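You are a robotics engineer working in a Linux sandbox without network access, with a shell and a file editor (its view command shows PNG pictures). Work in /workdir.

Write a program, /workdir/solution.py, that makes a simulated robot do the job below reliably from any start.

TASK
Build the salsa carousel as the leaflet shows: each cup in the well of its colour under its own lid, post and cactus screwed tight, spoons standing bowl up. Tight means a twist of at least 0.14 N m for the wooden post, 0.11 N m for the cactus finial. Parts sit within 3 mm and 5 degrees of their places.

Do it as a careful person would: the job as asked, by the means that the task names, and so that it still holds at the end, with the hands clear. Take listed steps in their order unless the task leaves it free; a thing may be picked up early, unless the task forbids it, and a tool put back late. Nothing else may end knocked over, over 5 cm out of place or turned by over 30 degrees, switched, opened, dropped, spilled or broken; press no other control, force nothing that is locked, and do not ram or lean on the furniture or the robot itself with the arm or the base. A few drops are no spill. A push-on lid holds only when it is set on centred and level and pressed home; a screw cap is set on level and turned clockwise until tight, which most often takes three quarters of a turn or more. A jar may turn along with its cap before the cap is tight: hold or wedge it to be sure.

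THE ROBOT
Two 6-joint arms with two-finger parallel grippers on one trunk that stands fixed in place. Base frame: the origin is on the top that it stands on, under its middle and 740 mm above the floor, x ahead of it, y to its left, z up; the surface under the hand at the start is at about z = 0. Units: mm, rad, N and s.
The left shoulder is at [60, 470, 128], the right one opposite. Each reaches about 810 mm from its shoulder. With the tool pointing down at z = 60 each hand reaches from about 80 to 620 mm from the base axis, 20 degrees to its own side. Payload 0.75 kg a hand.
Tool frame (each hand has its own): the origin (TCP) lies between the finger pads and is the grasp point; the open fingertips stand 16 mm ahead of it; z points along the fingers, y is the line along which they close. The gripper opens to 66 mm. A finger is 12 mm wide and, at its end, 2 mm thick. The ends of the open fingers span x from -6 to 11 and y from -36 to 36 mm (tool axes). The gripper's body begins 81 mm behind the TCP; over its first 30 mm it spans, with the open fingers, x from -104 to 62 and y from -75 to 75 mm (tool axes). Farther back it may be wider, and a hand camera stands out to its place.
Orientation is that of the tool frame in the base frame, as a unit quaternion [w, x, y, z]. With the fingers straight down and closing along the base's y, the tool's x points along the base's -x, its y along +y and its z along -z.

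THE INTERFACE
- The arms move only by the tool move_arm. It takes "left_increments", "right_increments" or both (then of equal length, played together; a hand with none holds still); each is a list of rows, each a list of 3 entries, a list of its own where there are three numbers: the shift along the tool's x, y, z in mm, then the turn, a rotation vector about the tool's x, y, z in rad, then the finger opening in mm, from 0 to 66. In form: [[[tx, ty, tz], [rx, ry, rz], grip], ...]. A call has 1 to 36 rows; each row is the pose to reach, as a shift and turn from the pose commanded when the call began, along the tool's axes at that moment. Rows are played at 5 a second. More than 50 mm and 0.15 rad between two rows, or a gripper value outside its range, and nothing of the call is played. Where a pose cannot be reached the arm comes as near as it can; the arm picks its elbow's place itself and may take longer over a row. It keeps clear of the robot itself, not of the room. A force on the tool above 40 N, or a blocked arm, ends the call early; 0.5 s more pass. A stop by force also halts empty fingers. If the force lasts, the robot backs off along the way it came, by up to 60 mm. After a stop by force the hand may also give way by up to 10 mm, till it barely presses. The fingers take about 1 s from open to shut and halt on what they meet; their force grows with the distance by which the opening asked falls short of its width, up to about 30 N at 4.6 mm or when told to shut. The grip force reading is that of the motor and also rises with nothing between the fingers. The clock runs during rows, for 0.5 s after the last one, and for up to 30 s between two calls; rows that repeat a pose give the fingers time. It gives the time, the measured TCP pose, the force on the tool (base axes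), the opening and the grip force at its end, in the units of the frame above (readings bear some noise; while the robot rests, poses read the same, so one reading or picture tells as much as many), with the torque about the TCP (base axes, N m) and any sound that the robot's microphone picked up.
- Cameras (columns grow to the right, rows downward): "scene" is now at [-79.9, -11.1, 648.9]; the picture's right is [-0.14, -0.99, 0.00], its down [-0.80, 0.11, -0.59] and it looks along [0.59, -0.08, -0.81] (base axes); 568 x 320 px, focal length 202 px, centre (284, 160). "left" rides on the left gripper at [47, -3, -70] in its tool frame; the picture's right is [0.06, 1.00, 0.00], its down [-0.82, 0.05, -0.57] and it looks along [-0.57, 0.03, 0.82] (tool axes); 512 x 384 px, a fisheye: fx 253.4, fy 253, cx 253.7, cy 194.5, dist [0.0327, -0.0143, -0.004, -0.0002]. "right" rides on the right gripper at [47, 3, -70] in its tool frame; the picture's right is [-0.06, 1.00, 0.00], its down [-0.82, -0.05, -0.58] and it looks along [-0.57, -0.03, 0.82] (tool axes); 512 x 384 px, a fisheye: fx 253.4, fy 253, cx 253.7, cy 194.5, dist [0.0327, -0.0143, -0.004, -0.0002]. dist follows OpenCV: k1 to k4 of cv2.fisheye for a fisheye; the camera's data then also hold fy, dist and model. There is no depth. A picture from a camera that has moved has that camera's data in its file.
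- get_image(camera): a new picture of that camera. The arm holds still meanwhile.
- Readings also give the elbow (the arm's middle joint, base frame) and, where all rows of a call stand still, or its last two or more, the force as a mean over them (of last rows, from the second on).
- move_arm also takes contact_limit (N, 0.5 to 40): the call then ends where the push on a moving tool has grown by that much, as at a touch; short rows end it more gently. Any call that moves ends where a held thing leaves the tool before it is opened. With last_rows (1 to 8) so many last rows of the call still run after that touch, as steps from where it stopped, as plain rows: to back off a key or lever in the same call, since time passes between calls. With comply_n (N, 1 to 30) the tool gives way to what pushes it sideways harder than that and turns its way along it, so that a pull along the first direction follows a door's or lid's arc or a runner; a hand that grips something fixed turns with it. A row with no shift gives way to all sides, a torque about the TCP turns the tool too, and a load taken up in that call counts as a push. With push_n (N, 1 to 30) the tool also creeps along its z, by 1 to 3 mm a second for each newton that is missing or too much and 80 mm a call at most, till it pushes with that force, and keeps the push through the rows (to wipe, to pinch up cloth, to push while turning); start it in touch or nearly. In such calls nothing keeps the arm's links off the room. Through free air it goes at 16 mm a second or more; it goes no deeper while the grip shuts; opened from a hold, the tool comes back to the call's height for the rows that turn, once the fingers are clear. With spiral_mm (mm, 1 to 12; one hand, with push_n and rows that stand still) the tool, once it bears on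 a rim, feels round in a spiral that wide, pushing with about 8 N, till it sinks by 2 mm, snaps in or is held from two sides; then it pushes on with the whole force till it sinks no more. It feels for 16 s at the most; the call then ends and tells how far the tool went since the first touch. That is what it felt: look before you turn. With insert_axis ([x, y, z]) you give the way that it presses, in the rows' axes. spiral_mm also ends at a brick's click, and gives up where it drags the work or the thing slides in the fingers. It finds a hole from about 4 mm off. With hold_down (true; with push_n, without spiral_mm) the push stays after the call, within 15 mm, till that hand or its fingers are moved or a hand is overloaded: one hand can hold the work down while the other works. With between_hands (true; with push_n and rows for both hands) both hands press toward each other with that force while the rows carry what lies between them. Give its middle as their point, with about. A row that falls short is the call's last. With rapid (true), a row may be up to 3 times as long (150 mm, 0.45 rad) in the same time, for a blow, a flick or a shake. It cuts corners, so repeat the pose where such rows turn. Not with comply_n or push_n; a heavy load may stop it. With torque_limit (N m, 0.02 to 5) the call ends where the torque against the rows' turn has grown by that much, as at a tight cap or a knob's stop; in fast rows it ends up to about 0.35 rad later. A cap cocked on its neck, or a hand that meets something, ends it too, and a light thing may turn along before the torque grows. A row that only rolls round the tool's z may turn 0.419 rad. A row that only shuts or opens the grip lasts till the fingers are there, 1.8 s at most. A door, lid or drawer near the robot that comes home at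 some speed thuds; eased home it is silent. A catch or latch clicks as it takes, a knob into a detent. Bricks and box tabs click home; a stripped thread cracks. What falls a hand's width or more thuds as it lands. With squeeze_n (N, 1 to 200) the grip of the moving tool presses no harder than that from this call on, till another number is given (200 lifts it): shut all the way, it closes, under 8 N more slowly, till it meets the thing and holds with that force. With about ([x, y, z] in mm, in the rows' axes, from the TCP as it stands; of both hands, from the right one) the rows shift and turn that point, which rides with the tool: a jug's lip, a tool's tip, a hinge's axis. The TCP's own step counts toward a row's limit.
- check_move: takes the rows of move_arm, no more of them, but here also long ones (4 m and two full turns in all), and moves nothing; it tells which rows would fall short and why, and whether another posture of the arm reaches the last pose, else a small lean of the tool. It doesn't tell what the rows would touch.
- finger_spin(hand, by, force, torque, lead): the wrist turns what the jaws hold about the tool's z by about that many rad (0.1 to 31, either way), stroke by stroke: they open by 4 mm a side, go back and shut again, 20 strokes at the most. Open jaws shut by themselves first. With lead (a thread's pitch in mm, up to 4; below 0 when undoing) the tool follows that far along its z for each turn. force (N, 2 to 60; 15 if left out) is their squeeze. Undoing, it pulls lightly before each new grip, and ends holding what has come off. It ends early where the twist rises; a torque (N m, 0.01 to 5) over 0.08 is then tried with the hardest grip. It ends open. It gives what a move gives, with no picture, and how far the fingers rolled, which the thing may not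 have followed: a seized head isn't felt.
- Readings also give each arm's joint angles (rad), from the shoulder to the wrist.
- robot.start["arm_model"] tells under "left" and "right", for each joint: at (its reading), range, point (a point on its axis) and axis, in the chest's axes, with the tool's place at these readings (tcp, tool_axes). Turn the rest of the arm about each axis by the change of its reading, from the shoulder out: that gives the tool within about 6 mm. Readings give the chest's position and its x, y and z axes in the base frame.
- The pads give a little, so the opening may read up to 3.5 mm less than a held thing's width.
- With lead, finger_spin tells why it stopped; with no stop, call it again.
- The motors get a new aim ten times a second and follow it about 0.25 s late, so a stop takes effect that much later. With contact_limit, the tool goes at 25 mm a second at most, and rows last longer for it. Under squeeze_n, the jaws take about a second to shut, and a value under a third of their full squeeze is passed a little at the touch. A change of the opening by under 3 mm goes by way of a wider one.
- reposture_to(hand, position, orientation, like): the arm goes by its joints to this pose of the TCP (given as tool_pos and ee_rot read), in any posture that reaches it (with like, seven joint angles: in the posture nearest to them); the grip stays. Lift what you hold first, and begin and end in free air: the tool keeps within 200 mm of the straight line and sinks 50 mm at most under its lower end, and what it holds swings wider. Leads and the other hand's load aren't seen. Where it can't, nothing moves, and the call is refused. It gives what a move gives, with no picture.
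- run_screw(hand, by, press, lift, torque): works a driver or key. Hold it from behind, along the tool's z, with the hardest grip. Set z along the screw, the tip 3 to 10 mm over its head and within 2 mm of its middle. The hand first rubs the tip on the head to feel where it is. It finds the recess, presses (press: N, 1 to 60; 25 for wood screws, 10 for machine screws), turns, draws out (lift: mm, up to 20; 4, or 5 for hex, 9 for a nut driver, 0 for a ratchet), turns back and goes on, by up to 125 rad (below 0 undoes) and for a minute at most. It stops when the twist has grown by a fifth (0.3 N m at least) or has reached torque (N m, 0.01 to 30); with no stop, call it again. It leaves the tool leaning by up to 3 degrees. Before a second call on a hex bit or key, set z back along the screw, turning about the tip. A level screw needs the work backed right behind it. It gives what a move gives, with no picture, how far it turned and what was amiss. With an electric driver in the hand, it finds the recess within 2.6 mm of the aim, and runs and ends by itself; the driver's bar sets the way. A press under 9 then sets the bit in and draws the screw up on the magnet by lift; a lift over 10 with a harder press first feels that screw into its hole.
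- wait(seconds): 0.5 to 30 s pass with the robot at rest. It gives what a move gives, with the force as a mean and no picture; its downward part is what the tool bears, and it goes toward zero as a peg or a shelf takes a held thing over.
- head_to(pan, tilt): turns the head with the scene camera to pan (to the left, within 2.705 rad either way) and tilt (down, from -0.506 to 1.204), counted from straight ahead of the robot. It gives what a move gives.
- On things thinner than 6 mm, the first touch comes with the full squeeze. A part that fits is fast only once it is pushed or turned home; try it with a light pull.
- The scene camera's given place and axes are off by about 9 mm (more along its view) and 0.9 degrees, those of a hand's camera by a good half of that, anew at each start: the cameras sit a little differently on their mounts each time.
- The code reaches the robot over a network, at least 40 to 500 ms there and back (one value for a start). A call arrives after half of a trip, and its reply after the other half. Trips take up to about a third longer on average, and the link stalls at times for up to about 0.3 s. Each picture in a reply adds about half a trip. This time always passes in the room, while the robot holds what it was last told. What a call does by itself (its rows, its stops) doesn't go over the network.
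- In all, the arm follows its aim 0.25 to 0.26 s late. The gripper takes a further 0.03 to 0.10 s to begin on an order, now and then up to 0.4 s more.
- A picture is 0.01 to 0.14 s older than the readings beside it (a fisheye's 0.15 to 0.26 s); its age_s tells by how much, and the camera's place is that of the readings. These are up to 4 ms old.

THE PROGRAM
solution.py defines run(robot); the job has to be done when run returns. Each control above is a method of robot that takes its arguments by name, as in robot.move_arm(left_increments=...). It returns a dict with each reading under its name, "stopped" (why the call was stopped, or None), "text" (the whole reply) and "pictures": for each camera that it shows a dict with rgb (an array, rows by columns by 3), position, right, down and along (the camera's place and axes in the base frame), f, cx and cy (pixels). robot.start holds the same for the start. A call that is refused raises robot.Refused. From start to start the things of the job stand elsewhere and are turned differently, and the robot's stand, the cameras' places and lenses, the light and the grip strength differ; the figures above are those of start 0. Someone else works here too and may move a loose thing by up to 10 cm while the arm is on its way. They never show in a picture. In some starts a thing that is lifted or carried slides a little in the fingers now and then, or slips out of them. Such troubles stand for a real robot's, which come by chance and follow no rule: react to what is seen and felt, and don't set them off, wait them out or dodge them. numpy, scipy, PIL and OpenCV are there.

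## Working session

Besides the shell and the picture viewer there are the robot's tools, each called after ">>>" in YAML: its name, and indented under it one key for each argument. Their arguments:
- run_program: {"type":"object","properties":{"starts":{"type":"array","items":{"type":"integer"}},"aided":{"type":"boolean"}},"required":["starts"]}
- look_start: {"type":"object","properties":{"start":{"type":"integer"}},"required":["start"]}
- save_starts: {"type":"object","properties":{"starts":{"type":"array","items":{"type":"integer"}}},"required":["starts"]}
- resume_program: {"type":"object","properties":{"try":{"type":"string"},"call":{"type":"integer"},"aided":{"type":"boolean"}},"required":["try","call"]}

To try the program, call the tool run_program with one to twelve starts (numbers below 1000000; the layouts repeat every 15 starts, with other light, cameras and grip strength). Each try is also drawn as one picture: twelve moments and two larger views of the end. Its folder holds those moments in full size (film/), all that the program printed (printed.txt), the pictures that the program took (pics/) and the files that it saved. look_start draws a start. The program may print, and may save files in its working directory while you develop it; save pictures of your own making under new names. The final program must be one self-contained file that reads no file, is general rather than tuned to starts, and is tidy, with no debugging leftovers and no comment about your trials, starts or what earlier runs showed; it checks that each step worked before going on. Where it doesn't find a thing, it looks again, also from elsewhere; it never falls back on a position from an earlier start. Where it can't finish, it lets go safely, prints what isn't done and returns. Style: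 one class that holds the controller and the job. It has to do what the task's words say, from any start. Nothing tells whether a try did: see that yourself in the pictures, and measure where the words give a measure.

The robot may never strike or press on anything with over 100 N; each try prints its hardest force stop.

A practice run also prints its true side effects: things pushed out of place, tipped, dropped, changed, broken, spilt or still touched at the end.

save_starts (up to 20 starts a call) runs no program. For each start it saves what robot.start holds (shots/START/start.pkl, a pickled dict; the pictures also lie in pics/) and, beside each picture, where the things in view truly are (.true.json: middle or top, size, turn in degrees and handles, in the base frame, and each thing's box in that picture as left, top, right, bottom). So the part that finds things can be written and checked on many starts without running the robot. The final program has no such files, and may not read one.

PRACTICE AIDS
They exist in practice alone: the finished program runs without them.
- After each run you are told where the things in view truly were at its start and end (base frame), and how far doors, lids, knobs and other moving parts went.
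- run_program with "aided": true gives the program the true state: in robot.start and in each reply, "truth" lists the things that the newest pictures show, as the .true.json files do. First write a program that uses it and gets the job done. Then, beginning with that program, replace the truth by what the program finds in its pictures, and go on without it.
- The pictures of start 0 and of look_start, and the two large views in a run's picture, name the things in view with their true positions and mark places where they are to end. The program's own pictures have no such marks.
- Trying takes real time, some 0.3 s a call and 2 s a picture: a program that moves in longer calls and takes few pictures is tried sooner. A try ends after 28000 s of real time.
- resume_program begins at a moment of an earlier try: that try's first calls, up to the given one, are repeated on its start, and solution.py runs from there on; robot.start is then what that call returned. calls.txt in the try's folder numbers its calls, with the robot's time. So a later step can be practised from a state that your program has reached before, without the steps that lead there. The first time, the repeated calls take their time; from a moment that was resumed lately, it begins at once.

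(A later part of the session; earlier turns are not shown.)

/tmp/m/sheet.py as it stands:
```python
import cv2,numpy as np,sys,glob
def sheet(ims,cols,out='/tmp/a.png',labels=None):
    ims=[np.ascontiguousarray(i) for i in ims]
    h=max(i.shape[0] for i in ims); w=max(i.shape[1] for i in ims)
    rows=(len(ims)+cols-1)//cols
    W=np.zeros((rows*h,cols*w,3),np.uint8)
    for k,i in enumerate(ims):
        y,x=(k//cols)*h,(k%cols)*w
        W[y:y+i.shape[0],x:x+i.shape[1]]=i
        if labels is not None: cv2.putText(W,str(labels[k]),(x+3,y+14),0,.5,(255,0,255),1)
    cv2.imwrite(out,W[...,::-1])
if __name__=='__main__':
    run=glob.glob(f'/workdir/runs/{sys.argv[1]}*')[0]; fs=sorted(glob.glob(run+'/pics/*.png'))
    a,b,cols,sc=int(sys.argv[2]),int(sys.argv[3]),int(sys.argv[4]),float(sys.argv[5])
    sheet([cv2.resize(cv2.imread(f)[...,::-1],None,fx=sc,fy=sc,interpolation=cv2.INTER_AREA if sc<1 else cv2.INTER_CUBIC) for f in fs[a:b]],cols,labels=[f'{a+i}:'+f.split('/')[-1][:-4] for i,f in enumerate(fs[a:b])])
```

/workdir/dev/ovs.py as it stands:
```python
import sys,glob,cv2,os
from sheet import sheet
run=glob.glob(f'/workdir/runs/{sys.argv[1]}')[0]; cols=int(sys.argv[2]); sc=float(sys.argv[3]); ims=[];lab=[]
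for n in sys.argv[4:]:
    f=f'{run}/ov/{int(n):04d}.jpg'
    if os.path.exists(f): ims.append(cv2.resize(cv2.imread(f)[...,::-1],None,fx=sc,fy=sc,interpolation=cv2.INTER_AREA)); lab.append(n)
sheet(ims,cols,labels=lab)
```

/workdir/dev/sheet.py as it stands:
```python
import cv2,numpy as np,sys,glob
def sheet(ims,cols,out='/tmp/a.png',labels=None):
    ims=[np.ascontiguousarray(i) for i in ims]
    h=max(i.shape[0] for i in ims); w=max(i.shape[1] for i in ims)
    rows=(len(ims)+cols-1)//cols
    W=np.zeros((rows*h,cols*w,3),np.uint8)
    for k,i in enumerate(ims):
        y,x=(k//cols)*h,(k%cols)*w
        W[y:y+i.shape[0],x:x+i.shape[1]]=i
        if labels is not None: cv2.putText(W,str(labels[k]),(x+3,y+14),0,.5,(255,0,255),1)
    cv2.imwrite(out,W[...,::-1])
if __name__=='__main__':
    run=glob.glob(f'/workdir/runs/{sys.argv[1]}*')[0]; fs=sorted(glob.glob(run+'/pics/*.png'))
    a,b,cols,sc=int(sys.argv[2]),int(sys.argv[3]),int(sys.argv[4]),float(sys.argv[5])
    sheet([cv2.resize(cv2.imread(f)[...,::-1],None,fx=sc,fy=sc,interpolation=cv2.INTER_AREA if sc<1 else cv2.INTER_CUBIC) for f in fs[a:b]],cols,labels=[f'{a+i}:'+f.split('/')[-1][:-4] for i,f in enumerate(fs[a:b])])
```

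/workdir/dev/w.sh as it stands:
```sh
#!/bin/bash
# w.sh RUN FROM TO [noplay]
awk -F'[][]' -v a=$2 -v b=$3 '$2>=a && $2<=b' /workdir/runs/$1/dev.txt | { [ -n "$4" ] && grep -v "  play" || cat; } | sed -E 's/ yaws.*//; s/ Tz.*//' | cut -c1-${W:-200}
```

>>> run_program:
  starts: [42,44,46,48,50,51,52,54]
  aided: true

```text
start 42: the program ran to its end; ended at 1741 s after 700 calls; force stops 0; side effects: none; picture: runs/018_start42/film.png
truly, at the start (base frame, mm): carousel foot middle [277.0, -53.0, 39.0], turned -97.0 degrees; glide ring middle [400.0, 88.0, 4.0], turned -65.0 degrees; brass collar middle [354.0, 475.0, 4.0], turned 174.0 degrees; wooden turntable middle [159.0, 160.0, 17.0], turned -91.0 degrees; red salsa cup middle [339.0, -459.0, 23.0], turned 165.0 degrees; red cup lid middle [429.0, -111.0, 14.0], turned 1.0 degrees; yellow salsa cup middle [236.0, -202.0, 23.0], turned 174.0 degrees; yellow cup lid middle [219.0, -454.0, 14.0], turned -171.0 degrees; blue salsa cup middle [86.0, -323.0, 23.0], turned 95.0 degrees; blue cup lid middle [516.0, -268.0, 14.0], turned -13.0 degrees; green salsa cup middle [124.0, -112.0, 23.0], turned 93.0 degrees; green cup lid middle [404.0, -571.0, 14.0], turned 19.0 degrees; salsa spoon middle [397.0, -233.0, 66.0], turned -94.0 degrees; salsa spoon middle [393.0, -282.0, 66.0], turned -94.0 degrees; salsa spoon middle [390.0, -332.0, 66.0], turned -94.0 degrees; salsa spoon middle [387.0, -382.0, 66.0], turned -94.0 degrees
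truly, at the end (base frame, mm): brass collar middle [279.0, -57.0, 60.0], turned 109.0 degrees; wooden turntable middle [279.0, -57.0, 39.0], turned -79.0 degrees; red salsa cup middle [242.0, -112.0, 55.0], turned -34.0 degrees; red cup lid middle [242.0, -111.0, 86.0], turned -18.0 degrees; yellow salsa cup middle [333.0, -94.0, 55.0], turned 124.0 degrees; yellow cup lid middle [333.0, -93.0, 86.0], turned -145.0 degrees; blue salsa cup middle [317.0, -1.0, 55.0], turned -14.0 degrees; blue cup lid middle [317.0, -1.0, 86.0], turned -17.0 degrees; green salsa cup middle [223.0, -20.0, 55.0], turned 120.0 degrees; green cup lid middle [222.0, -20.0, 86.0], turned 90.0 degrees; salsa spoon middle [262.0, 28.0, 90.0], turned -167.0 degrees; salsa spoon middle [363.0, -41.0, 90.0], turned -77.0 degrees; salsa spoon middle [194.0, -73.0, 90.0], turned -79.0 degrees; salsa spoon middle [295.0, -141.0, 90.0], turned -168.0 degrees; wooden post middle [279.0, -57.0, 107.0], turned -61.0 degrees; cactus finial middle [279.0, -57.0, 171.0], turned -158.0 degrees
The carousel is built.

start 44: the program ran to its end; ended at 1956 s after 742 calls; force stops 0; side effects: none; picture: runs/018_start44/film.png
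truly, at the start (base frame, mm): carousel foot middle [294.0, 37.0, 39.0], turned 125.0 degrees; glide ring middle [439.0, 223.0, 4.0], turned -5.0 degrees; brass collar middle [182.0, 466.0, 4.0], turned 90.0 degrees; wooden turntable middle [256.0, 299.0, 17.0], turned 112.0 degrees; red salsa cup middle [88.0, -178.0, 23.0], turned -90.0 degrees; red cup lid middle [521.0, -242.0, 14.0], turned 52.0 degrees; yellow salsa cup middle [92.0, -59.0, 23.0], turned -63.0 degrees; yellow cup lid middle [334.0, -348.0, 14.0], turned -87.0 degrees; blue salsa cup middle [132.0, -328.0, 23.0], turned 47.0 degrees; blue cup lid middle [95.0, 78.0, 14.0], turned 163.0 degrees; green salsa cup middle [322.0, -110.0, 23.0], turned -5.0 degrees; green cup lid middle [297.0, -218.0, 14.0], turned 18.0 degrees; salsa spoon middle [420.0, -129.0, 66.0], turned -88.0 degrees; salsa spoon middle [422.0, -179.0, 66.0], turned -88.0 degrees; salsa spoon middle [423.0, -229.0, 66.0], turned -88.0 degrees; salsa spoon middle [425.0, -279.0, 66.0], turned -88.0 degrees
truly, at the end (base frame, mm): brass collar middle [294.0, 37.0, 60.0], turned 36.0 degrees; wooden turntable middle [294.0, 37.0, 39.0], turned 156.0 degrees; red salsa cup middle [272.0, 100.0, 55.0], turned 7.0 degrees; red cup lid middle [273.0, 100.0, 86.0], turned 121.0 degrees; yellow salsa cup middle [231.0, 14.0, 55.0], turned -13.0 degrees; yellow cup lid middle [231.0, 14.0, 86.0], turned 24.0 degrees; blue salsa cup middle [317.0, -26.0, 55.0], turned 98.0 degrees; blue cup lid middle [317.0, -26.0, 86.0], turned -130.0 degrees; green salsa cup middle [358.0, 60.0, 55.0], turned 60.0 degrees; green cup lid middle [358.0, 59.0, 86.0], turned 52.0 degrees; salsa spoon middle [216.0, 72.0, 90.0], turned -114.0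 degrees; salsa spoon middle [330.0, 115.0, 90.0], turned -26.0 degrees; salsa spoon middle [260.0, -41.0, 90.0], turned -23.0 degrees; salsa spoon middle [373.0, 2.0, 90.0], turned -115.0 degrees; wooden post middle [294.0, 37.0, 107.0], turned 18.0 degrees; cactus finial middle [294.0, 37.0, 171.0], turned 63.0 degrees
Setback: the right arm was stopped: stopped in row 10 (right hand): the held thing left the tool; the commanded pose is now the measured one.
The carousel is built.

start 46: the program ran to its end; ended at 2023 s after 736 calls; force stops 0; side effects: none; picture: runs/018_start46/film.png
truly, at the start (base frame, mm): carousel foot middle [331.0, 73.0, 39.0], turned 169.0 degrees; glide ring middle [339.0, 501.0, 4.0], turned 4.0 degrees; brass collar middle [147.0, 114.0, 4.0], turned 0.0 degrees; wooden turntable middle [284.0, 300.0, 17.0], turned -76.0 degrees; red salsa cup middle [272.0, -307.0, 23.0], turned -168.0 degrees; red cup lid middle [333.0, -187.0, 14.0], turned 33.0 degrees; yellow salsa cup middle [139.0, -59.0, 23.0], turned -171.0 degrees; yellow cup lid middle [263.0, -458.0, 14.0], turned -168.0 degrees; blue salsa cup middle [168.0, -364.0, 23.0], turned 0.0 degrees; blue cup lid middle [312.0, -63.0, 14.0], turned -102.0 degrees; green salsa cup middle [34.0, -228.0, 23.0], turned -99.0 degrees; green cup lid middle [373.0, -401.0, 14.0], turned 157.0 degrees; salsa spoon middle [426.0, -91.0, 66.0], turned -80.0 degrees; salsa spoon middle [435.0, -140.0, 66.0], turned -80.0 degrees; salsa spoon middle [443.0, -189.0, 66.0], turned -80.0 degrees; salsa spoon middle [452.0, -238.0, 66.0], turned -80.0 degrees
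truly, at the end (base frame, mm): brass collar middle [329.0, 71.0, 60.0], turned 72.0 degrees; wooden turntable middle [329.0, 71.0, 39.0], turned -38.0 degrees; red salsa cup middle [337.0, 5.0, 55.0], turned -147.0 degrees; red cup lid middle [336.0, 6.0, 86.0], turned 144.0 degrees; yellow salsa cup middle [396.0, 78.0, 55.0], turned -47.0 degrees; yellow cup lid middle [396.0, 77.0, 86.0], turned 74.0 degrees; blue salsa cup middle [323.0, 137.0, 55.0], turned -85.0 degrees; blue cup lid middle [324.0, 137.0, 86.0], turned -51.0 degrees; green salsa cup middle [263.0, 63.0, 55.0], turned 162.0 degrees; green cup lid middle [263.0, 64.0, 86.0], turned -12.0 degrees; salsa spoon middle [262.0, 125.0, 90.0], turned -128.0 degrees; salsa spoon middle [383.0, 138.0, 90.0], turned -36.0 degrees; salsa spoon middle [276.0, 3.0, 90.0], turned -38.0 degrees; salsa spoon middle [397.0, 17.0, 90.0], turned 51.0 degrees; wooden post middle [329.0, 72.0, 107.0], turned -32.0 degrees; cactus finial middle [329.0, 72.0, 171.0], turned -103.0 degrees
Setback: the ring does not show where it was.
Setback: the right arm was stopped: stopped in row 10 (right hand): the held thing left the tool; the commanded pose is now the measured one.
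The carousel is built.

start 48: the program ran to its end; ended at 1712 s after 611 calls; force stops 0; side effects: none; picture: runs/018_start48/film.png
truly, at the start (base frame, mm): carousel foot middle [180.0, 29.0, 39.0], turned -80.0 degrees; glide ring middle [308.0, 205.0, 4.0], turned 100.0 degrees; brass collar middle [233.0, 362.0, 4.0], turned -147.0 degrees; wooden turntable middle [42.0, 251.0, 17.0], turned -82.0 degrees; red salsa cup middle [468.0, -318.0, 23.0], turned 94.0 degrees; red cup lid middle [252.0, -200.0, 14.0], turned 72.0 degrees; yellow salsa cup middle [316.0, -93.0, 23.0], turned -4.0 degrees; yellow cup lid middle [201.0, -306.0, 14.0], turned 65.0 degrees; blue salsa cup middle [91.0, -110.0, 23.0], turned 130.0 degrees; blue cup lid middle [322.0, 11.0, 14.0], turned 38.0 degrees; green salsa cup middle [240.0, -434.0, 23.0], turned 7.0 degrees; green cup lid middle [95.0, -330.0, 14.0], turned 151.0 degrees; salsa spoon middle [395.0, -122.0, 66.0], turned -91.0 degrees; salsa spoon middle [395.0, -172.0, 66.0], turned -91.0 degrees; salsa spoon middle [394.0, -222.0, 66.0], turned -91.0 degrees; salsa spoon middle [393.0, -272.0, 66.0], turned -91.0 degrees
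truly, at the end (base frame, mm): brass collar middle [181.0, 28.0, 60.0], turned 133.0 degrees; wooden turntable middle [181.0, 28.0, 39.0], turned -100.0 degrees; red salsa cup middle [126.0, -12.0, 55.0], turned 155.0 degrees; red cup lid middle [127.0, -12.0, 86.0], turned 63.0 degrees; yellow salsa cup middle [218.0, -27.0, 55.0], turned -149.0 degrees; yellow cup lid middle [219.0, -27.0, 86.0], turned 55.0 degrees; blue salsa cup middle [236.0, 66.0, 55.0], turned 74.0 degrees; blue cup lid middle [235.0, 65.0, 86.0], turned -48.0 degrees; green salsa cup middle [142.0, 82.0, 55.0], turned 73.0 degrees; green cup lid middle [142.0, 82.0, 86.0], turned 37.0 degrees; salsa spoon middle [395.0, -122.0, 66.0], turned -91.0 degrees; salsa spoon middle [395.0, -172.0, 66.0], turned -91.0 degrees; salsa spoon middle [394.0, -222.0, 66.0], turned -91.0 degrees; salsa spoon middle [393.0, -272.0, 66.0], turned -90.0 degrees; wooden post middle [181.0, 28.0, 107.0], turned 62.0 degrees; cactus finial middle [181.0, 28.0, 171.0], turned 122.0 degrees
Setback: the right arm was stopped: stopped in row 8 (right hand): the held thing left the tool; the commanded pose is now the measured one.
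Setback: no grasp takes the first spoon to its place.
Setback: no grasp takes the first spoon to its place.
Setback: no grasp takes the first spoon to its place.
Setback: no grasp takes the first spoon to its place.
Setback: no grasp takes the first spoon to its place.
File "solution.py", line 2007, in logged
    if s.setbacks >= 5: raise KeyError('dev: enough setbacks')
                        ^^^^^^^^^^^^^^^^^^^^^^^^^^^^^^^^^^^^^^
KeyError: 'dev: enough setbacks'

start 50: the program ran to its end; ended at 1766 s after 680 calls; force stops 0; side effects: none; picture: runs/018_start50/film.png
truly, at the start (base frame, mm): carousel foot middle [310.0, 28.0, 39.0], turned -89.0 degrees; glide ring middle [399.0, 318.0, 4.0], turned -144.0 degrees; brass collar middle [254.0, 422.0, 4.0], turned -113.0 degrees; wooden turntable middle [126.0, 255.0, 17.0], turned 162.0 degrees; red salsa cup middle [235.0, -340.0, 23.0], turned 157.0 degrees; red cup lid middle [506.0, -357.0, 14.0], turned 151.0 degrees; yellow salsa cup middle [139.0, 36.0, 23.0], turned -120.0 degrees; yellow cup lid middle [23.0, -260.0, 14.0], turned 168.0 degrees; blue salsa cup middle [399.0, -438.0, 23.0], turned -165.0 degrees; blue cup lid middle [446.0, 56.0, 14.0], turned 81.0 degrees; green salsa cup middle [158.0, -114.0, 23.0], turned 77.0 degrees; green cup lid middle [200.0, -254.0, 14.0], turned -165.0 degrees; salsa spoon middle [344.0, -163.0, 66.0], turned -75.0 degrees; salsa spoon middle [357.0, -212.0, 66.0], turned -75.0 degrees; salsa spoon middle [370.0, -260.0, 66.0], turned -75.0 degrees; salsa spoon middle [382.0, -308.0, 66.0], turned -75.0 degrees
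truly, at the end (base frame, mm): brass collar middle [309.0, 29.0, 60.0], turned 140.0 degrees; wooden turntable middle [309.0, 29.0, 39.0], turned 148.0 degrees; red salsa cup middle [293.0, 95.0, 55.0], turned -39.0 degrees; red cup lid middle [294.0, 96.0, 86.0], turned 165.0 degrees; yellow salsa cup middle [244.0, 13.0, 55.0], turned -150.0 degrees; yellow cup lid middle [245.0, 13.0, 86.0], turned 137.0 degrees; blue salsa cup middle [324.0, -36.0, 55.0], turned -107.0 degrees; blue cup lid middle [324.0, -37.0, 86.0], turned 155.0 degrees; green salsa cup middle [374.0, 45.0, 55.0], turned 61.0 degrees; green cup lid middle [374.0, 46.0, 86.0], turned -16.0 degrees; salsa spoon middle [342.0, -164.0, 66.0], turned -75.0 degrees; salsa spoon middle [236.0, 74.0, 90.0], turned -122.0 degrees; salsa spoon middle [383.0, -16.0, 90.0], turned -122.0 degrees; salsa spoon middle [264.0, -44.0, 90.0], turned -32.0 degrees; wooden post middle [309.0, 29.0, 107.0], turned -51.0 degrees; cactus finial middle [309.0, 29.0, 171.0], turned -154.0 degrees
Setback: the turntable does not show where it was.
Setback: the turntable does not show where it was.
Setback: the turntable does not show where it was.
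Setback: the turntable does not show where it was.
Setback: the turntable does not show where it was.
File "solution.py", line 2007, in logged
    if s.setbacks >= 5: raise KeyError('dev: enough setbacks')
                        ^^^^^^^^^^^^^^^^^^^^^^^^^^^^^^^^^^^^^^
KeyError: 'dev: enough setbacks'

start 51: the program ran to its end; ended at 2179 s after 749 calls; force stops 0; side effects: none; picture: runs/018_start51/film.png
truly, at the start (base frame, mm): carousel foot middle [387.0, 79.0, 39.0], turned -76.0 degrees; glide ring middle [244.0, 109.0, 4.0], turned 115.0 degrees; brass collar middle [324.0, 536.0, 4.0], turned -66.0 degrees; wooden turntable middle [282.0, 326.0, 17.0], turned -60.0 degrees; red salsa cup middle [51.0, -203.0, 23.0], turned 18.0 degrees; red cup lid middle [139.0, 89.0, 14.0], turned 141.0 degrees; yellow salsa cup middle [246.0, -26.0, 23.0], turned -50.0 degrees; yellow cup lid middle [167.0, -317.0, 14.0], turned -103.0 degrees; blue salsa cup middle [521.0, -217.0, 23.0], turned -99.0 degrees; blue cup lid middle [239.0, -184.0, 14.0], turned 30.0 degrees; green salsa cup middle [322.0, -437.0, 23.0], turned -34.0 degrees; green cup lid middle [365.0, -79.0, 14.0], turned -167.0 degrees; salsa spoon middle [376.0, -179.0, 66.0], turned -100.0 degrees; salsa spoon middle [367.0, -229.0, 66.0], turned -100.0 degrees; salsa spoon middle [359.0, -278.0, 66.0], turned -100.0 degrees; salsa spoon middle [351.0, -327.0, 66.0], turned -100.0 degrees
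truly, at the end (base frame, mm): brass collar middle [386.0, 80.0, 60.0], turned -59.0 degrees; wooden turntable middle [386.0, 80.0, 39.0], turned 51.0 degrees; red salsa cup middle [452.0, 88.0, 55.0], turned 41.0 degrees; red cup lid middle [452.0, 89.0, 86.0], turned 28.0 degrees; yellow salsa cup middle [378.0, 147.0, 55.0], turned 107.0 degrees; yellow cup lid middle [377.0, 147.0, 86.0], turned 9.0 degrees; blue salsa cup middle [319.0, 73.0, 55.0], turned 145.0 degrees; blue cup lid middle [319.0, 72.0, 86.0], turned -114.0 degrees; green salsa cup middle [394.0, 14.0, 55.0], turned 66.0 degrees; green cup lid middle [395.0, 14.0, 86.0], turned 83.0 degrees; salsa spoon middle [453.0, 26.0, 90.0], turned -129.0 degrees; salsa spoon middle [331.0, 13.0, 90.0], turned 141.0 degrees; salsa spoon middle [439.0, 147.0, 90.0], turned 141.0 degrees; salsa spoon middle [319.0, 135.0, 90.0], turned 51.0 degrees; wooden post middle [386.0, 79.0, 107.0], turned -134.0 degrees; cactus finial middle [386.0, 79.0, 171.0], turned 48.0 degrees
The carousel is built.

start 52: the program ran to its end; ended at 1967 s after 766 calls; force stops 0; side effects: none; picture: runs/018_start52/film.png
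truly, at the start (base frame, mm): carousel foot middle [295.0, 60.0, 39.0], turned -90.0 degrees; glide ring middle [264.0, 550.0, 4.0], turned -117.0 degrees; brass collar middle [515.0, 483.0, 4.0], turned -11.0 degrees; wooden turntable middle [252.0, 318.0, 17.0], turned 16.0 degrees; red salsa cup middle [122.0, 59.0, 23.0], turned 151.0 degrees; red cup lid middle [430.0, -10.0, 14.0], turned 134.0 degrees; yellow salsa cup middle [306.0, -414.0, 23.0], turned 84.0 degrees; yellow cup lid middle [64.0, -145.0, 14.0], turned 19.0 degrees; blue salsa cup middle [24.0, -281.0, 23.0], turned 94.0 degrees; blue cup lid middle [345.0, -69.0, 14.0], turned 94.0 degrees; green salsa cup middle [242.0, -327.0, 23.0], turned 71.0 degrees; green cup lid middle [237.0, -181.0, 14.0], turned 59.0 degrees; salsa spoon middle [362.0, -160.0, 66.0], turned -85.0 degrees; salsa spoon middle [367.0, -210.0, 66.0], turned -85.0 degrees; salsa spoon middle [371.0, -260.0, 66.0], turned -85.0 degrees; salsa spoon middle [376.0, -309.0, 66.0], turned -85.0 degrees
truly, at the end (base frame, mm): brass collar middle [294.0, 60.0, 60.0], turned 89.0 degrees; wooden turntable middle [294.0, 60.0, 39.0], turned 164.0 degrees; red salsa cup middle [262.0, 119.0, 55.0], turned -16.0 degrees; red cup lid middle [263.0, 119.0, 86.0], turned -78.0 degrees; yellow salsa cup middle [235.0, 28.0, 55.0], turned 111.0 degrees; yellow cup lid middle [235.0, 28.0, 86.0], turned 60.0 degrees; blue salsa cup middle [326.0, 0.0, 55.0], turned 77.0 degrees; blue cup lid middle [326.0, 1.0, 86.0], turned 137.0 degrees; green salsa cup middle [353.0, 91.0, 55.0], turned -126.0 degrees; green cup lid middle [353.0, 90.0, 86.0], turned -138.0 degrees; salsa spoon middle [212.0, 83.0, 90.0], turned -105.0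 degrees; salsa spoon middle [317.0, 143.0, 90.0], turned -15.0 degrees; salsa spoon middle [270.0, -23.0, 90.0], turned -18.0 degrees; salsa spoon middle [377.0, 36.0, 90.0], turned -106.0 degrees; wooden post middle [294.0, 60.0, 107.0], turned 66.0 degrees; cactus finial middle [294.0, 60.0, 171.0], turned -79.0 degrees
The carousel is built.

start 54: the program ran to its end; ended at 1963 s after 738 calls; force stops 0; side effects: none; picture: runs/018_start54/film.png
truly, at the start (base frame, mm): carousel foot middle [297.0, -16.0, 39.0], turned 166.0 degrees; glide ring middle [562.0, 288.0, 4.0], turned 180.0 degrees; brass collar middle [311.0, 356.0, 4.0], turned 86.0 degrees; wooden turntable middle [119.0, 264.0, 17.0], turned -125.0 degrees; red salsa cup middle [320.0, -407.0, 23.0], turned 82.0 degrees; red cup lid middle [319.0, -281.0, 14.0], turned 98.0 degrees; yellow salsa cup middle [133.0, -146.0, 23.0], turned -28.0 degrees; yellow cup lid middle [321.0, -524.0, 14.0], turned -63.0 degrees; blue salsa cup middle [205.0, -558.0, 23.0], turned 133.0 degrees; blue cup lid middle [24.0, -184.0, 14.0], turned 91.0 degrees; green salsa cup middle [303.0, -184.0, 23.0], turned -70.0 degrees; green cup lid middle [531.0, -308.0, 14.0], turned -121.0 degrees; salsa spoon middle [405.0, -235.0, 66.0], turned -90.0 degrees; salsa spoon middle [405.0, -285.0, 66.0], turned -90.0 degrees; salsa spoon middle [405.0, -335.0, 66.0], turned -90.0 degrees; salsa spoon middle [405.0, -385.0, 66.0], turned -90.0 degrees
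truly, at the end (base frame, mm): brass collar middle [297.0, -15.0, 60.0], turned -23.0 degrees; wooden turntable middle [297.0, -15.0, 39.0], turned 174.0 degrees; red salsa cup middle [254.0, 36.0, 55.0], turned -133.0 degrees; red cup lid middle [254.0, 36.0, 86.0], turned -73.0 degrees; yellow salsa cup middle [245.0, -58.0, 55.0], turned -108.0 degrees; yellow cup lid middle [246.0, -59.0, 86.0], turned -53.0 degrees; blue salsa cup middle [341.0, -67.0, 55.0], turned -40.0 degrees; blue cup lid middle [341.0, -67.0, 86.0], turned -83.0 degrees; green salsa cup middle [349.0, 28.0, 55.0], turned -119.0 degrees; green cup lid middle [349.0, 28.0, 86.0], turned 87.0 degrees; salsa spoon middle [383.0, -23.0, 90.0], turned -92.0 degrees; salsa spoon middle [305.0, 71.0, 90.0], turned 175.0 degrees; salsa spoon middle [289.0, -101.0, 90.0], turned 174.0 degrees; salsa spoon middle [211.0, -6.0, 90.0], turned -94.0 degrees; wooden post middle [297.0, -15.0, 107.0], turned -129.0 degrees; cactus finial middle [297.0, -15.0, 171.0], turned -35.0 degrees
The carousel is built.
```

```bash
cd /workdir/dev; grep -n "SETBACK\|CHECKPOINT" ../runs/018_start48/dev.txt | cut -c1-200 | tail -12; W=220 ./w.sh 018_start48 590 612 | tail -70
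```

```text
292:[228] CHECKPOINT left 10 t 601.5 cpu 134 wall 741
317:[248] CHECKPOINT left 9 t 647.0 cpu 142 wall 795
345:[271] CHECKPOINT left 8 t 706.9 cpu 150 wall 871
370:[291] CHECKPOINT left 7 t 756.4 cpu 159 wall 934
396:[312] CHECKPOINT left 6 t 809.1 cpu 169 wall 1000
545:[436] CHECKPOINT left 5 t 1175.0 cpu 212 wall 1523
742:[598] CHECKPOINT left 4 t 1670.5 cpu 266 wall 2245
763:[611] SETBACK RuntimeError('no grasp takes the first spoon to its place') fit < advance < logged
768:[611] SETBACK RuntimeError('no grasp takes the first spoon to its place') fit < advance < logged
773:[611] SETBACK RuntimeError('no grasp takes the first spoon to its place') fit < advance < logged
778:[611] SETBACK RuntimeError('no grasp takes the first spoon to its place') fit < advance < logged
783:[611] SETBACK RuntimeError('no grasp takes the first spoon to its place') fit < advance < logged
[590]   play r 3 at [177.   29.5 174. ] miss [-0.  -0.1 -0.  -0.   0.   2.4] w 14.8 F [-1.8 -7.4 -0.1]
[591]   play r 3 at [177.   29.5 174. ] miss [-0.  -0.1 -0.1  0.1 -0.   2.4] w 14.8 F [-1.1 -6.9  0.9]
[592]   play r 3 at [176.9  29.7 174. ] miss [-0.1  0.1 -0.  -0.1 -0.1  2.4] w 14.8 F [-0.9 -6.6  0.5]
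[593]   play r 3 at [177.1  29.7 174.1] miss [ 0.   0.1  0.  -0.   0.   2.6] w 14.8 F [1.7 3.6 1.6]
[593] STROKE 181 True
[594]   play r 2 at [177.1  29.7 174.1] miss [ 0.  -0.   0.  -0.   0.   0.2] w 14.8 F [0.3 1.7 0.8]
[595]   play r 0 at [177.2  29.7 172.8] miss [ 0.1  0.  -1.3 -0.  -0.   0.9] w 62.4 F [ 3.  10.9  4.7]
[596] look right ['cactus', 'turntable'] True turntable:0.73/0.5/0.3 cactus:0.75/1.6/2.2 red lid:0.93/0.2/0.2 yellow lid:1.00/0.2/0.2 yellow cup:0.84/0.3/0.3 green lid:1.00/0.3/0.1 green cup:0.66/0.3/0.2 blue lid:0.95/0.
[596] SETTLE cactus [ 0. -0. -1.] 0.0
[597]   play r 0 at [177.2  29.4 172.8] miss [-0.3 -0.4 -0.3 -0.  -0.1  0. ] w 62.4 F [1.5 6.3 2.8]
[598]   play r 4 at [170.   50.1 181.3] miss [ 0.5  0.1 -1.4 -0.   0.1  0.2] w 62.4 F [ -3.4 -17.7  -7. ]
[598] CHECKPOINT left 4 t 1670.5 cpu 266 wall 2245
[598] PLAN first spoon None cpu 0.4
[598] CRANK -41
[598] PLAN turntable ('left', 4.1, 12) cpu 3.0
[599]   play r 29 at [ 338.5 -467.2  249.4] miss [ 8.5  2.6 -0.5  1.3  0.3 -0.2] w 62.4 F [8.1 0.4 3.9]
[600]   play l 20 at [269.6  78.5 119.2] miss [-1.1  0.  -0.3  0.4 -0.7 -0.2] w 34.3 F [-3.8  7.5 -0.1]
[601] look left ['turntable'] True turntable:0.86/0.9/0.3 yellow lid:1.00/0.3/0.4 blue lid:0.96/0.4/0.4 yellow cup:1.00/0.4/0.3 FAIL:  turntable err [-3.3  1.1 -0.1] tilt 0/0.1
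[602]   play l 5 at [263.4  74.8  83.8] miss [-0.5 -0.1 -0.4  0.1  0.1  0.1] w 34.3 F [ 0.7 -1.9  4. ]
[603] look left ['turntable'] True turntable:0.82/0.4/0.3 yellow lid:0.98/0.2/0.1 blue lid:1.00/0.2/0.1 yellow cup:0.69/0.5/0.4 blue cup:0.52/0.9/0.8 FAIL:  turntable err [-3.4  1.1 -0.1] tilt 0/0.1
[604]   play l 10 at [260.3  71.9  61.3] miss [ 0.9 -0.8  0.5  0.   0.1  0.1] w 34.3 F [ 2.1 -1.5  4.7]
[605]   play l 10 at [258.9  72.6  61. ] miss [-0.5 -0.   0.3  0.2  0.   0.1] w 34.3 F [ 1.6 -2.7  4.1]
[606] look left ['turntable'] True turntable:0.66/0.4/0.3 yellow lid:0.97/0.2/0.2 blue lid:1.00/0.2/0.4 yellow cup:0.74/0.7/0.5 FAIL:blue cup  turntable err [-3.4  1.  -0.1] tilt 0/0.2
[607]   play l 0 at [256.9  72.   59.7] miss [-1.9 -0.6 -1.2  0.1 -0.1 -0.4] w 23.4 F [-1.1  1.2  3. ]
[608]   play l 14 at [269.9  10.2  60.6] miss [ 4.5  1.3  0.8 -0.3 -0.3  0.5] w 23.5 F [-5.1 13.8 -2.4]
[609]   play l 0 at [269.1   9.1  61. ] miss [-0.7 -1.2  0.5 -0.1  0.2 -0.3] w 31.5 F [-7.3 13.  -0.7]
[610]   play l 9 at [279.1   4.6 118.4] miss [-2.  -1.6 -1.4 -0.1 -0.2 -0.3] w 31.5 F [-8.8 15.  -4.2]
[611] look left ['turntable'] True turntable:0.79/0.7/1.8 yellow lid:1.00/1.2/0.6 blue lid:0.96/0.4/0.3 blue cup:0.66/1.6/1.7!19 FAIL:  turntable err [-3.3  0.7 -0. ] tilt 0/0.1
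[611] PLAN first spoon None cpu 0.6
[611] MAKE ROOM first spoon
[611] ASIDE first spoon
[611] PLAN first spoon None cpu 0.5
[611] SETBACK RuntimeError('no grasp takes the first spoon to its place') fit < advance < logged
[611] PLAN first spoon None cpu 0.6
[611] MAKE ROOM first spoon
[611] ASIDE first spoon
[611] PLAN first spoon None cpu 0.5
[611] SETBACK RuntimeError('no grasp takes the first spoon to its place') fit < advance < logged
[611] PLAN first spoon None cpu 0.6
[611] MAKE ROOM first spoon
[611] ASIDE first spoon
[611] PLAN first spoon None cpu 0.6
[611] SETBACK RuntimeError('no grasp takes the first spoon to its place') fit < advance < logged
[611] PLAN first spoon None cpu 0.5
[611] MAKE ROOM first spoon
[611] ASIDE first spoon
[611] PLAN first spoon None cpu 0.4
[611] SETBACK RuntimeError('no grasp takes the first spoon to its place') fit < advance < logged
[611] PLAN first spoon None cpu 0.5
[611] MAKE ROOM first spoon
[611] ASIDE first spoon
[611] PLAN first spoon None cpu 0.6
[611] SETBACK RuntimeError('no grasp takes the first spoon to its place') fit < advance < logged
[611] Traceback (most recent call last):
```

```bash
cd /workdir/dev; grep -n "SETBACK\|CHECKPOINT" ../runs/018_start50/dev.txt | cut -c1-200 | tail -9; W=330 ./w.sh 018_start50 640 680 | tail -70
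```

```text
695:[560] CHECKPOINT left 4 t 1388.8 cpu 234 wall 1982
724:[585] CHECKPOINT left 3 t 1449.3 cpu 247 wall 2061
750:[606] CHECKPOINT left 2 t 1493.4 cpu 258 wall 2130
778:[629] CHECKPOINT left 1 t 1552.7 cpu 276 wall 2225
791:[636] SETBACK RuntimeError('the turntable does not show where it was') reach_for < crank < crank < fit < advance < logged
808:[647] SETBACK RuntimeError('the turntable does not show where it was') reach_for < crank < crank < fit < advance < logged
825:[658] SETBACK RuntimeError('the turntable does not show where it was') reach_for < crank < crank < fit < advance < logged
841:[668] SETBACK RuntimeError('the turntable does not show where it was') reach_for < crank < crank < fit < advance < logged
857:[678] SETBACK RuntimeError('the turntable does not show where it was') reach_for < crank < crank < fit < advance < logged
[640] look left ['turntable'] True turntable:0.56/0.7/0.1 cactus:0.84/1.1/0.6 third spoon:0.52/0.2/0.2 first spoon:0.85/0.2/0.5 second spoon:0.95/0.5/0.5 post:0.86/0.5/0.3 yellow lid:1.00/0.5/0.1 red cup:0.87/0.3/0.3 red lid:1.00/0.3/0.2 blue cup:0.86/0.3/0.2 blue lid:1.00/0.3/0.0 green lid:0.94/0.2/0.1 collar:0.67/0.6/0.1 FAIL:
[640] PLAN fourth spoon None cpu 2.0
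[640] CRANK -175
[640] PLAN turntable None cpu 2.8
[640] PLAN turntable None cpu 3.6
[640] PLAN turntable ('left', 5.0, 12) cpu 3.3
[641]   play l 21 at [360.5 130.6 119.8] miss [-1.9  2.   0.5 -0.6  0.1  0.1] w 34.1 F [ 1.3 -1.3  3.4]
[642] look left ['turntable'] True turntable:0.67/0.6/0.3 red lid:0.94/0.4/0.4 green lid:1.00/0.3/0.4 green cup:0.87/0.1/0.2 FAIL:  turntable err [-0.3  9.4 -0.3] tilt 0/0.1
[643]   play l 5 at [358.9 121.7  84.9] miss [ 0.1 -0.5  0.7  0.2 -0.1 -0.1] w 34.1 F [1.  0.6 3.4]
[644] look left ['turntable'] True turntable:0.62/0.2/0.1 green lid:1.00/0.6/0.3 red lid:0.97/0.3/0.4 green cup:0.89/0.5/0.5 red cup:0.50/0.1/0.1 FAIL:  turntable err [-0.3  9.5 -0.3] tilt 0/0.1
[645]   play l 10 at [356.5 116.7  60.2] miss [ 0.3 -1.3 -0.5  0.2  0.  -0. ] w 34.1 F [ 1.5 -0.9  3.2]
[646]   play l 10 at [355.4 118.2  60.8] miss [-0.8  0.3  0.1 -0.4 -0.1  0.2] w 34.1 F [-0.6 -0.2  3.4]
[647] look left ['turntable'] False green lid:1.00/0.9/0.1 red lid:0.94/0.5/0.4 green cup:0.66/0.6/0.0 FAIL:turntable,red cup  turntable err [-0.4  9.4 -0.3] tilt 0/0.0
[647] SETBACK RuntimeError('the turntable does not show where it was') reach_for < crank < crank < fit < advance < logged
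[648]   play l 0 at [355.4 118.5  60.3] miss [-0.2  0.1 -0.6  0.1  0.1 -0. ] w 34.1 F [-1.6  0.9  2.5]
[649]   play l 9 at [361.7 130.2 119.5] miss [ 0.1  0.6  0.8 -0.1 -0.1 -0.1] w 34.1 F [ 0.4 -0.6 -5.4]
[650]   play l 20 at [310.3  37.5 188.2] miss [ 1.6 -0.7  0.2  0.6 -0.2  0.6] w 66.0 F [ 1.2 -2.   4.1]
[651] look left ['turntable'] True turntable:0.55/0.6/0.1 third spoon:0.50/0.3/0.3 cactus:0.83/0.5/0.4 first spoon:0.85/0.4/0.5 second spoon:0.89/0.4/0.3 post:0.82/0.4/0.4 yellow lid:1.00/0.4/0.1 red cup:0.81/0.3/0.3 red lid:1.00/0.3/0.2 blue cup:0.86/0.3/0.2 blue lid:1.00/0.3/0.0 green lid:0.88/0.2/0.1 collar:0.65/0.6/0.2 FAIL:
[651] PLAN fourth spoon None cpu 2.0
[651] CRANK -175
[651] PLAN turntable None cpu 3.8
[651] PLAN turntable None cpu 4.3
[651] PLAN turntable ('left', 6.7, 12) cpu 3.7
[652]   play l 21 at [360.1 131.  119.9] miss [-2.3  2.4  0.7 -0.7 -0.1 -0.2] w 34.2 F [ 1.4 -0.8  3.5]
[653] look left ['turntable'] True turntable:0.68/1.0/0.1 red lid:0.96/0.3/0.3 green lid:1.00/0.2/0.2 green cup:0.84/0.1/0.2 FAIL:  turntable err [-0.3  9.4 -0.3] tilt 0/0.0
[654]   play l 5 at [358.4 121.   85. ] miss [-0.5 -1.   0.9  0.2 -0.1  0.1] w 34.2 F [ 1.2 -1.1  3.1]
[655] look left ['turntable'] True turntable:0.62/0.3/0.2 green lid:0.97/0.6/0.1 red lid:0.96/0.3/0.3 green cup:0.94/0.6/0.5 red cup:0.56/0.4/0.5 FAIL:  turntable err [-0.3  9.4 -0.3] tilt 0/0.0
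[656]   play l 10 at [357.3 118.1  60.2] miss [ 1.   0.2 -0.4 -0.1  0.2  0.3] w 34.2 F [ 0.2 -0.6  3.7]
[657]   play l 10 at [356.2 117.4  60.9] miss [-0.  -0.5  0.2  0.  -0.5 -0.2] w 34.2 F [ 1.5 -0.9  3.5]
[658] look left ['turntable'] False green lid:1.00/0.3/0.2 red lid:1.00/0.5/0.2 green cup:0.56/0.6/0.2 FAIL:turntable,red cup  turntable err [-0.4  9.4 -0.3] tilt 0/0.0
[658] SETBACK RuntimeError('the turntable does not show where it was') reach_for < crank < crank < fit < advance < logged
[659]   play l 0 at [356.4 117.7  60. ] miss [-0.2  0.3 -0.8  0.2  0.1 -0.1] w 34.2 F [-1.1  0.9  3. ]
[660]   play l 9 at [362.6 128.5 119.9] miss [ 0.3  0.2  1.3 -0.1  0.  -0.2] w 34.2 F [ 0.1 -0.6 -6.2]
[661]   play l 20 at [310.5  37.8 187.7] miss [ 1.8 -0.3 -0.6  0.6  0.   0.2] w 65.9 F [ 1.3 -1.9  4.7]
[662] look left ['turntable'] True turntable:0.57/0.7/0.1 third spoon:0.65/0.5/0.5 cactus:0.83/0.5/0.4 first spoon:0.78/0.2/0.3 second spoon:0.86/0.4/0.3 post:0.84/0.5/0.3 yellow lid:1.00/0.4/0.0 red cup:0.81/0.4/0.3 red lid:1.00/0.3/0.0 blue cup:0.90/0.3/0.2 blue lid:1.00/0.3/0.1 green lid:1.00/0.2/0.1 collar:0.67/0.7/0.2 FAIL:
[662] PLAN fourth spoon None cpu 1.6
[662] CRANK -175
[662] PLAN turntable None cpu 3.2
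[662] PLAN turntable None cpu 2.6
[662] PLAN turntable ('left', 5.6, 12) cpu 1.6
[663]   play l 21 at [359.8 130.1 121. ] miss [-2.7  1.5  1.7 -0.5 -0.3  0.3] w 33.6 F [ 1.8 -0.6  3.5]
[664] look left ['turntable'] True turntable:0.66/0.5/0.2 red lid:0.95/0.3/0.3 green lid:1.00/0.2/0.3 green cup:0.97/0.1/0.2 FAIL:  turntable err [-0.4  9.4 -0.3] tilt 0/0.0
[665]   play l 5 at [359.4 121.5  83.6] miss [ 0.6 -0.6 -0.5 -0.1  0.1 -0.1] w 33.6 F [ 0.9 -0.8  3.8]
[666] look left ['turntable'] True turntable:0.63/0.3/0.2 green lid:0.98/0.2/0.2 red lid:0.97/0.2/0.4 green cup:0.82/0.5/0.5 red cup:0.50/0.1/0.1 FAIL:  turntable err [-0.4  9.4 -0.3] tilt 0/0.0
[667]   play l 10 at [355.9 118.7  60.1] miss [-0.3  0.9 -0.6 -0.  -0.1 -0.3] w 33.6 F [ 1.2 -0.8  4.8]
[668] look left ['turntable'] False green lid:1.00/0.6/0.2 red lid:0.94/0.3/0.1 green cup:0.62/0.6/0.1 FAIL:turntable,red cup  turntable err [-0.4  9.4 -0.3] tilt 0/0.0
[668] SETBACK RuntimeError('the turntable does not show where it was') reach_for < crank < crank < fit < advance < logged
[669]   play l 0 at [355.4 119.1  59.3] miss [-0.6  0.2 -0.8  0.2  0.1 -0.1] w 33.6 F [ 0.6 -0.5  2.8]
[670]   play l 9 at [361.2 129.2 119.3] miss [-0.6 -0.5  1.3 -0.   0.1  0.3] w 33.6 F [ 1.  -0.8 -4.7]
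[671]   play l 20 at [311.4  37.9 188.7] miss [ 2.6 -0.2  0.4  0.5 -0.2  0.4] w 65.8 F [ 1.  -1.7  4.1]
[672] look left ['turntable'] True turntable:0.54/0.9/0.1 cactus:0.82/0.6/0.4 first spoon:0.79/0.3/0.4 second spoon:0.92/0.3/0.2 post:0.89/0.5/0.2 yellow lid:1.00/0.4/0.0 red cup:0.81/0.3/0.2 red lid:1.00/0.3/0.0 blue cup:0.87/0.3/0.2 blue lid:1.00/0.2/0.1 green lid:1.00/0.2/0.1 collar:0.67/0.6/0.1 FAIL:third spoon  turntable er
[672] PLAN fourth spoon None cpu 2.0
[672] CRANK -175
[672] PLAN turntable None cpu 3.8
[672] PLAN turntable None cpu 4.0
[672] PLAN turntable ('left', 6.0, 12) cpu 2.3
[673]   play l 21 at [359.4 129.5 120. ] miss [-3.1  0.9  0.8 -0.4 -0.3  0.2] w 33.9 F [ 0.9 -1.   3.5]
[674] look left ['turntable'] True turntable:0.64/0.4/0.2 red lid:0.98/0.4/0.2 green lid:0.98/0.2/0.3 green cup:0.96/0.1/0.1 FAIL:  turntable err [-0.4  9.4 -0.3] tilt 0/0.0
[675]   play l 5 at [359.6 122.5  84. ] miss [ 0.8  0.4 -0.2 -0.5 -0.1 -0.1] w 33.9 F [ 0.7 -1.2  3.9]
[676] look left ['turntable'] True turntable:0.64/0.1/0.1 green lid:1.00/0.5/0.3 red lid:0.97/0.2/0.4 green cup:0.73/0.5/0.7 red cup:0.50/0.3/0.2 FAIL:  turntable err [-0.4  9.4 -0.3] tilt 0/0.0
[677]   play l 10 at [356.6 117.5  59.9] miss [ 0.3 -0.3 -0.8  0.2  0.2 -0.2] w 33.9 F [ 1.3 -1.2  3. ]
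[678] look left ['turntable'] False green lid:0.98/0.5/0.2 red lid:0.95/0.3/0.2 green cup:0.62/1.0/0.4 FAIL:turntable,red cup  turntable err [-0.4  9.4 -0.3] tilt 0/0.0
[678] SETBACK RuntimeError('the turntable does not show where it was') reach_for < crank < crank < fit < advance < logged
[679]   play l 0 at [356.  117.5  58.9] miss [-0.8 -0.1 -1.   0.1  0.  -0. ] w 33.9 F [ 2.3 -1.8  2.7]
[680]   play l 9 at [362.2 128.7 118.5] miss [-0.5  0.6  1.   0.3 -0.2 -0. ] w 33.9 F [ 0.4 -1.5 -6. ]
[680] Traceback (most recent call last):
```

```bash
cd /workdir/dev; python3 ovs.py 018_start50 2 1.0 640 644 647 651; W=220 ./w.sh 018_start50 560 636 noplay | grep -E "PLAN|CRANK|ROOM|SETTLE|LOWERED"
```

```text
[560] PLAN first spoon ('right', 5.4, 36) cpu 1.7
[581] LOWERED first spoon [-0.2  0.5 -0.8] 0.3
[585] SETTLE first spoon [-0.5  0.  -0.4] 0.5
[585] PLAN second spoon ('right', 5.5, 36) cpu 1.3
[602] LOWERED second spoon [-0.3  0.2 -0.7] 0.4
[606] SETTLE second spoon [-0.   0.7 -1.1] 0.9
[606] PLAN third spoon ('right', 5.1, 36) cpu 1.7
[625] LOWERED third spoon [ 0.9 -1.1 -0.5] 0.2
[629] SETTLE third spoon [ 0.7 -0.4 -0.9] 0.1
[629] PLAN fourth spoon None cpu 1.6
[629] CRANK -175
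[629] PLAN turntable None cpu 3.1
[629] PLAN turntable None cpu 4.5
[629] PLAN turntable ('left', 4.8, 12) cpu 4.4
```

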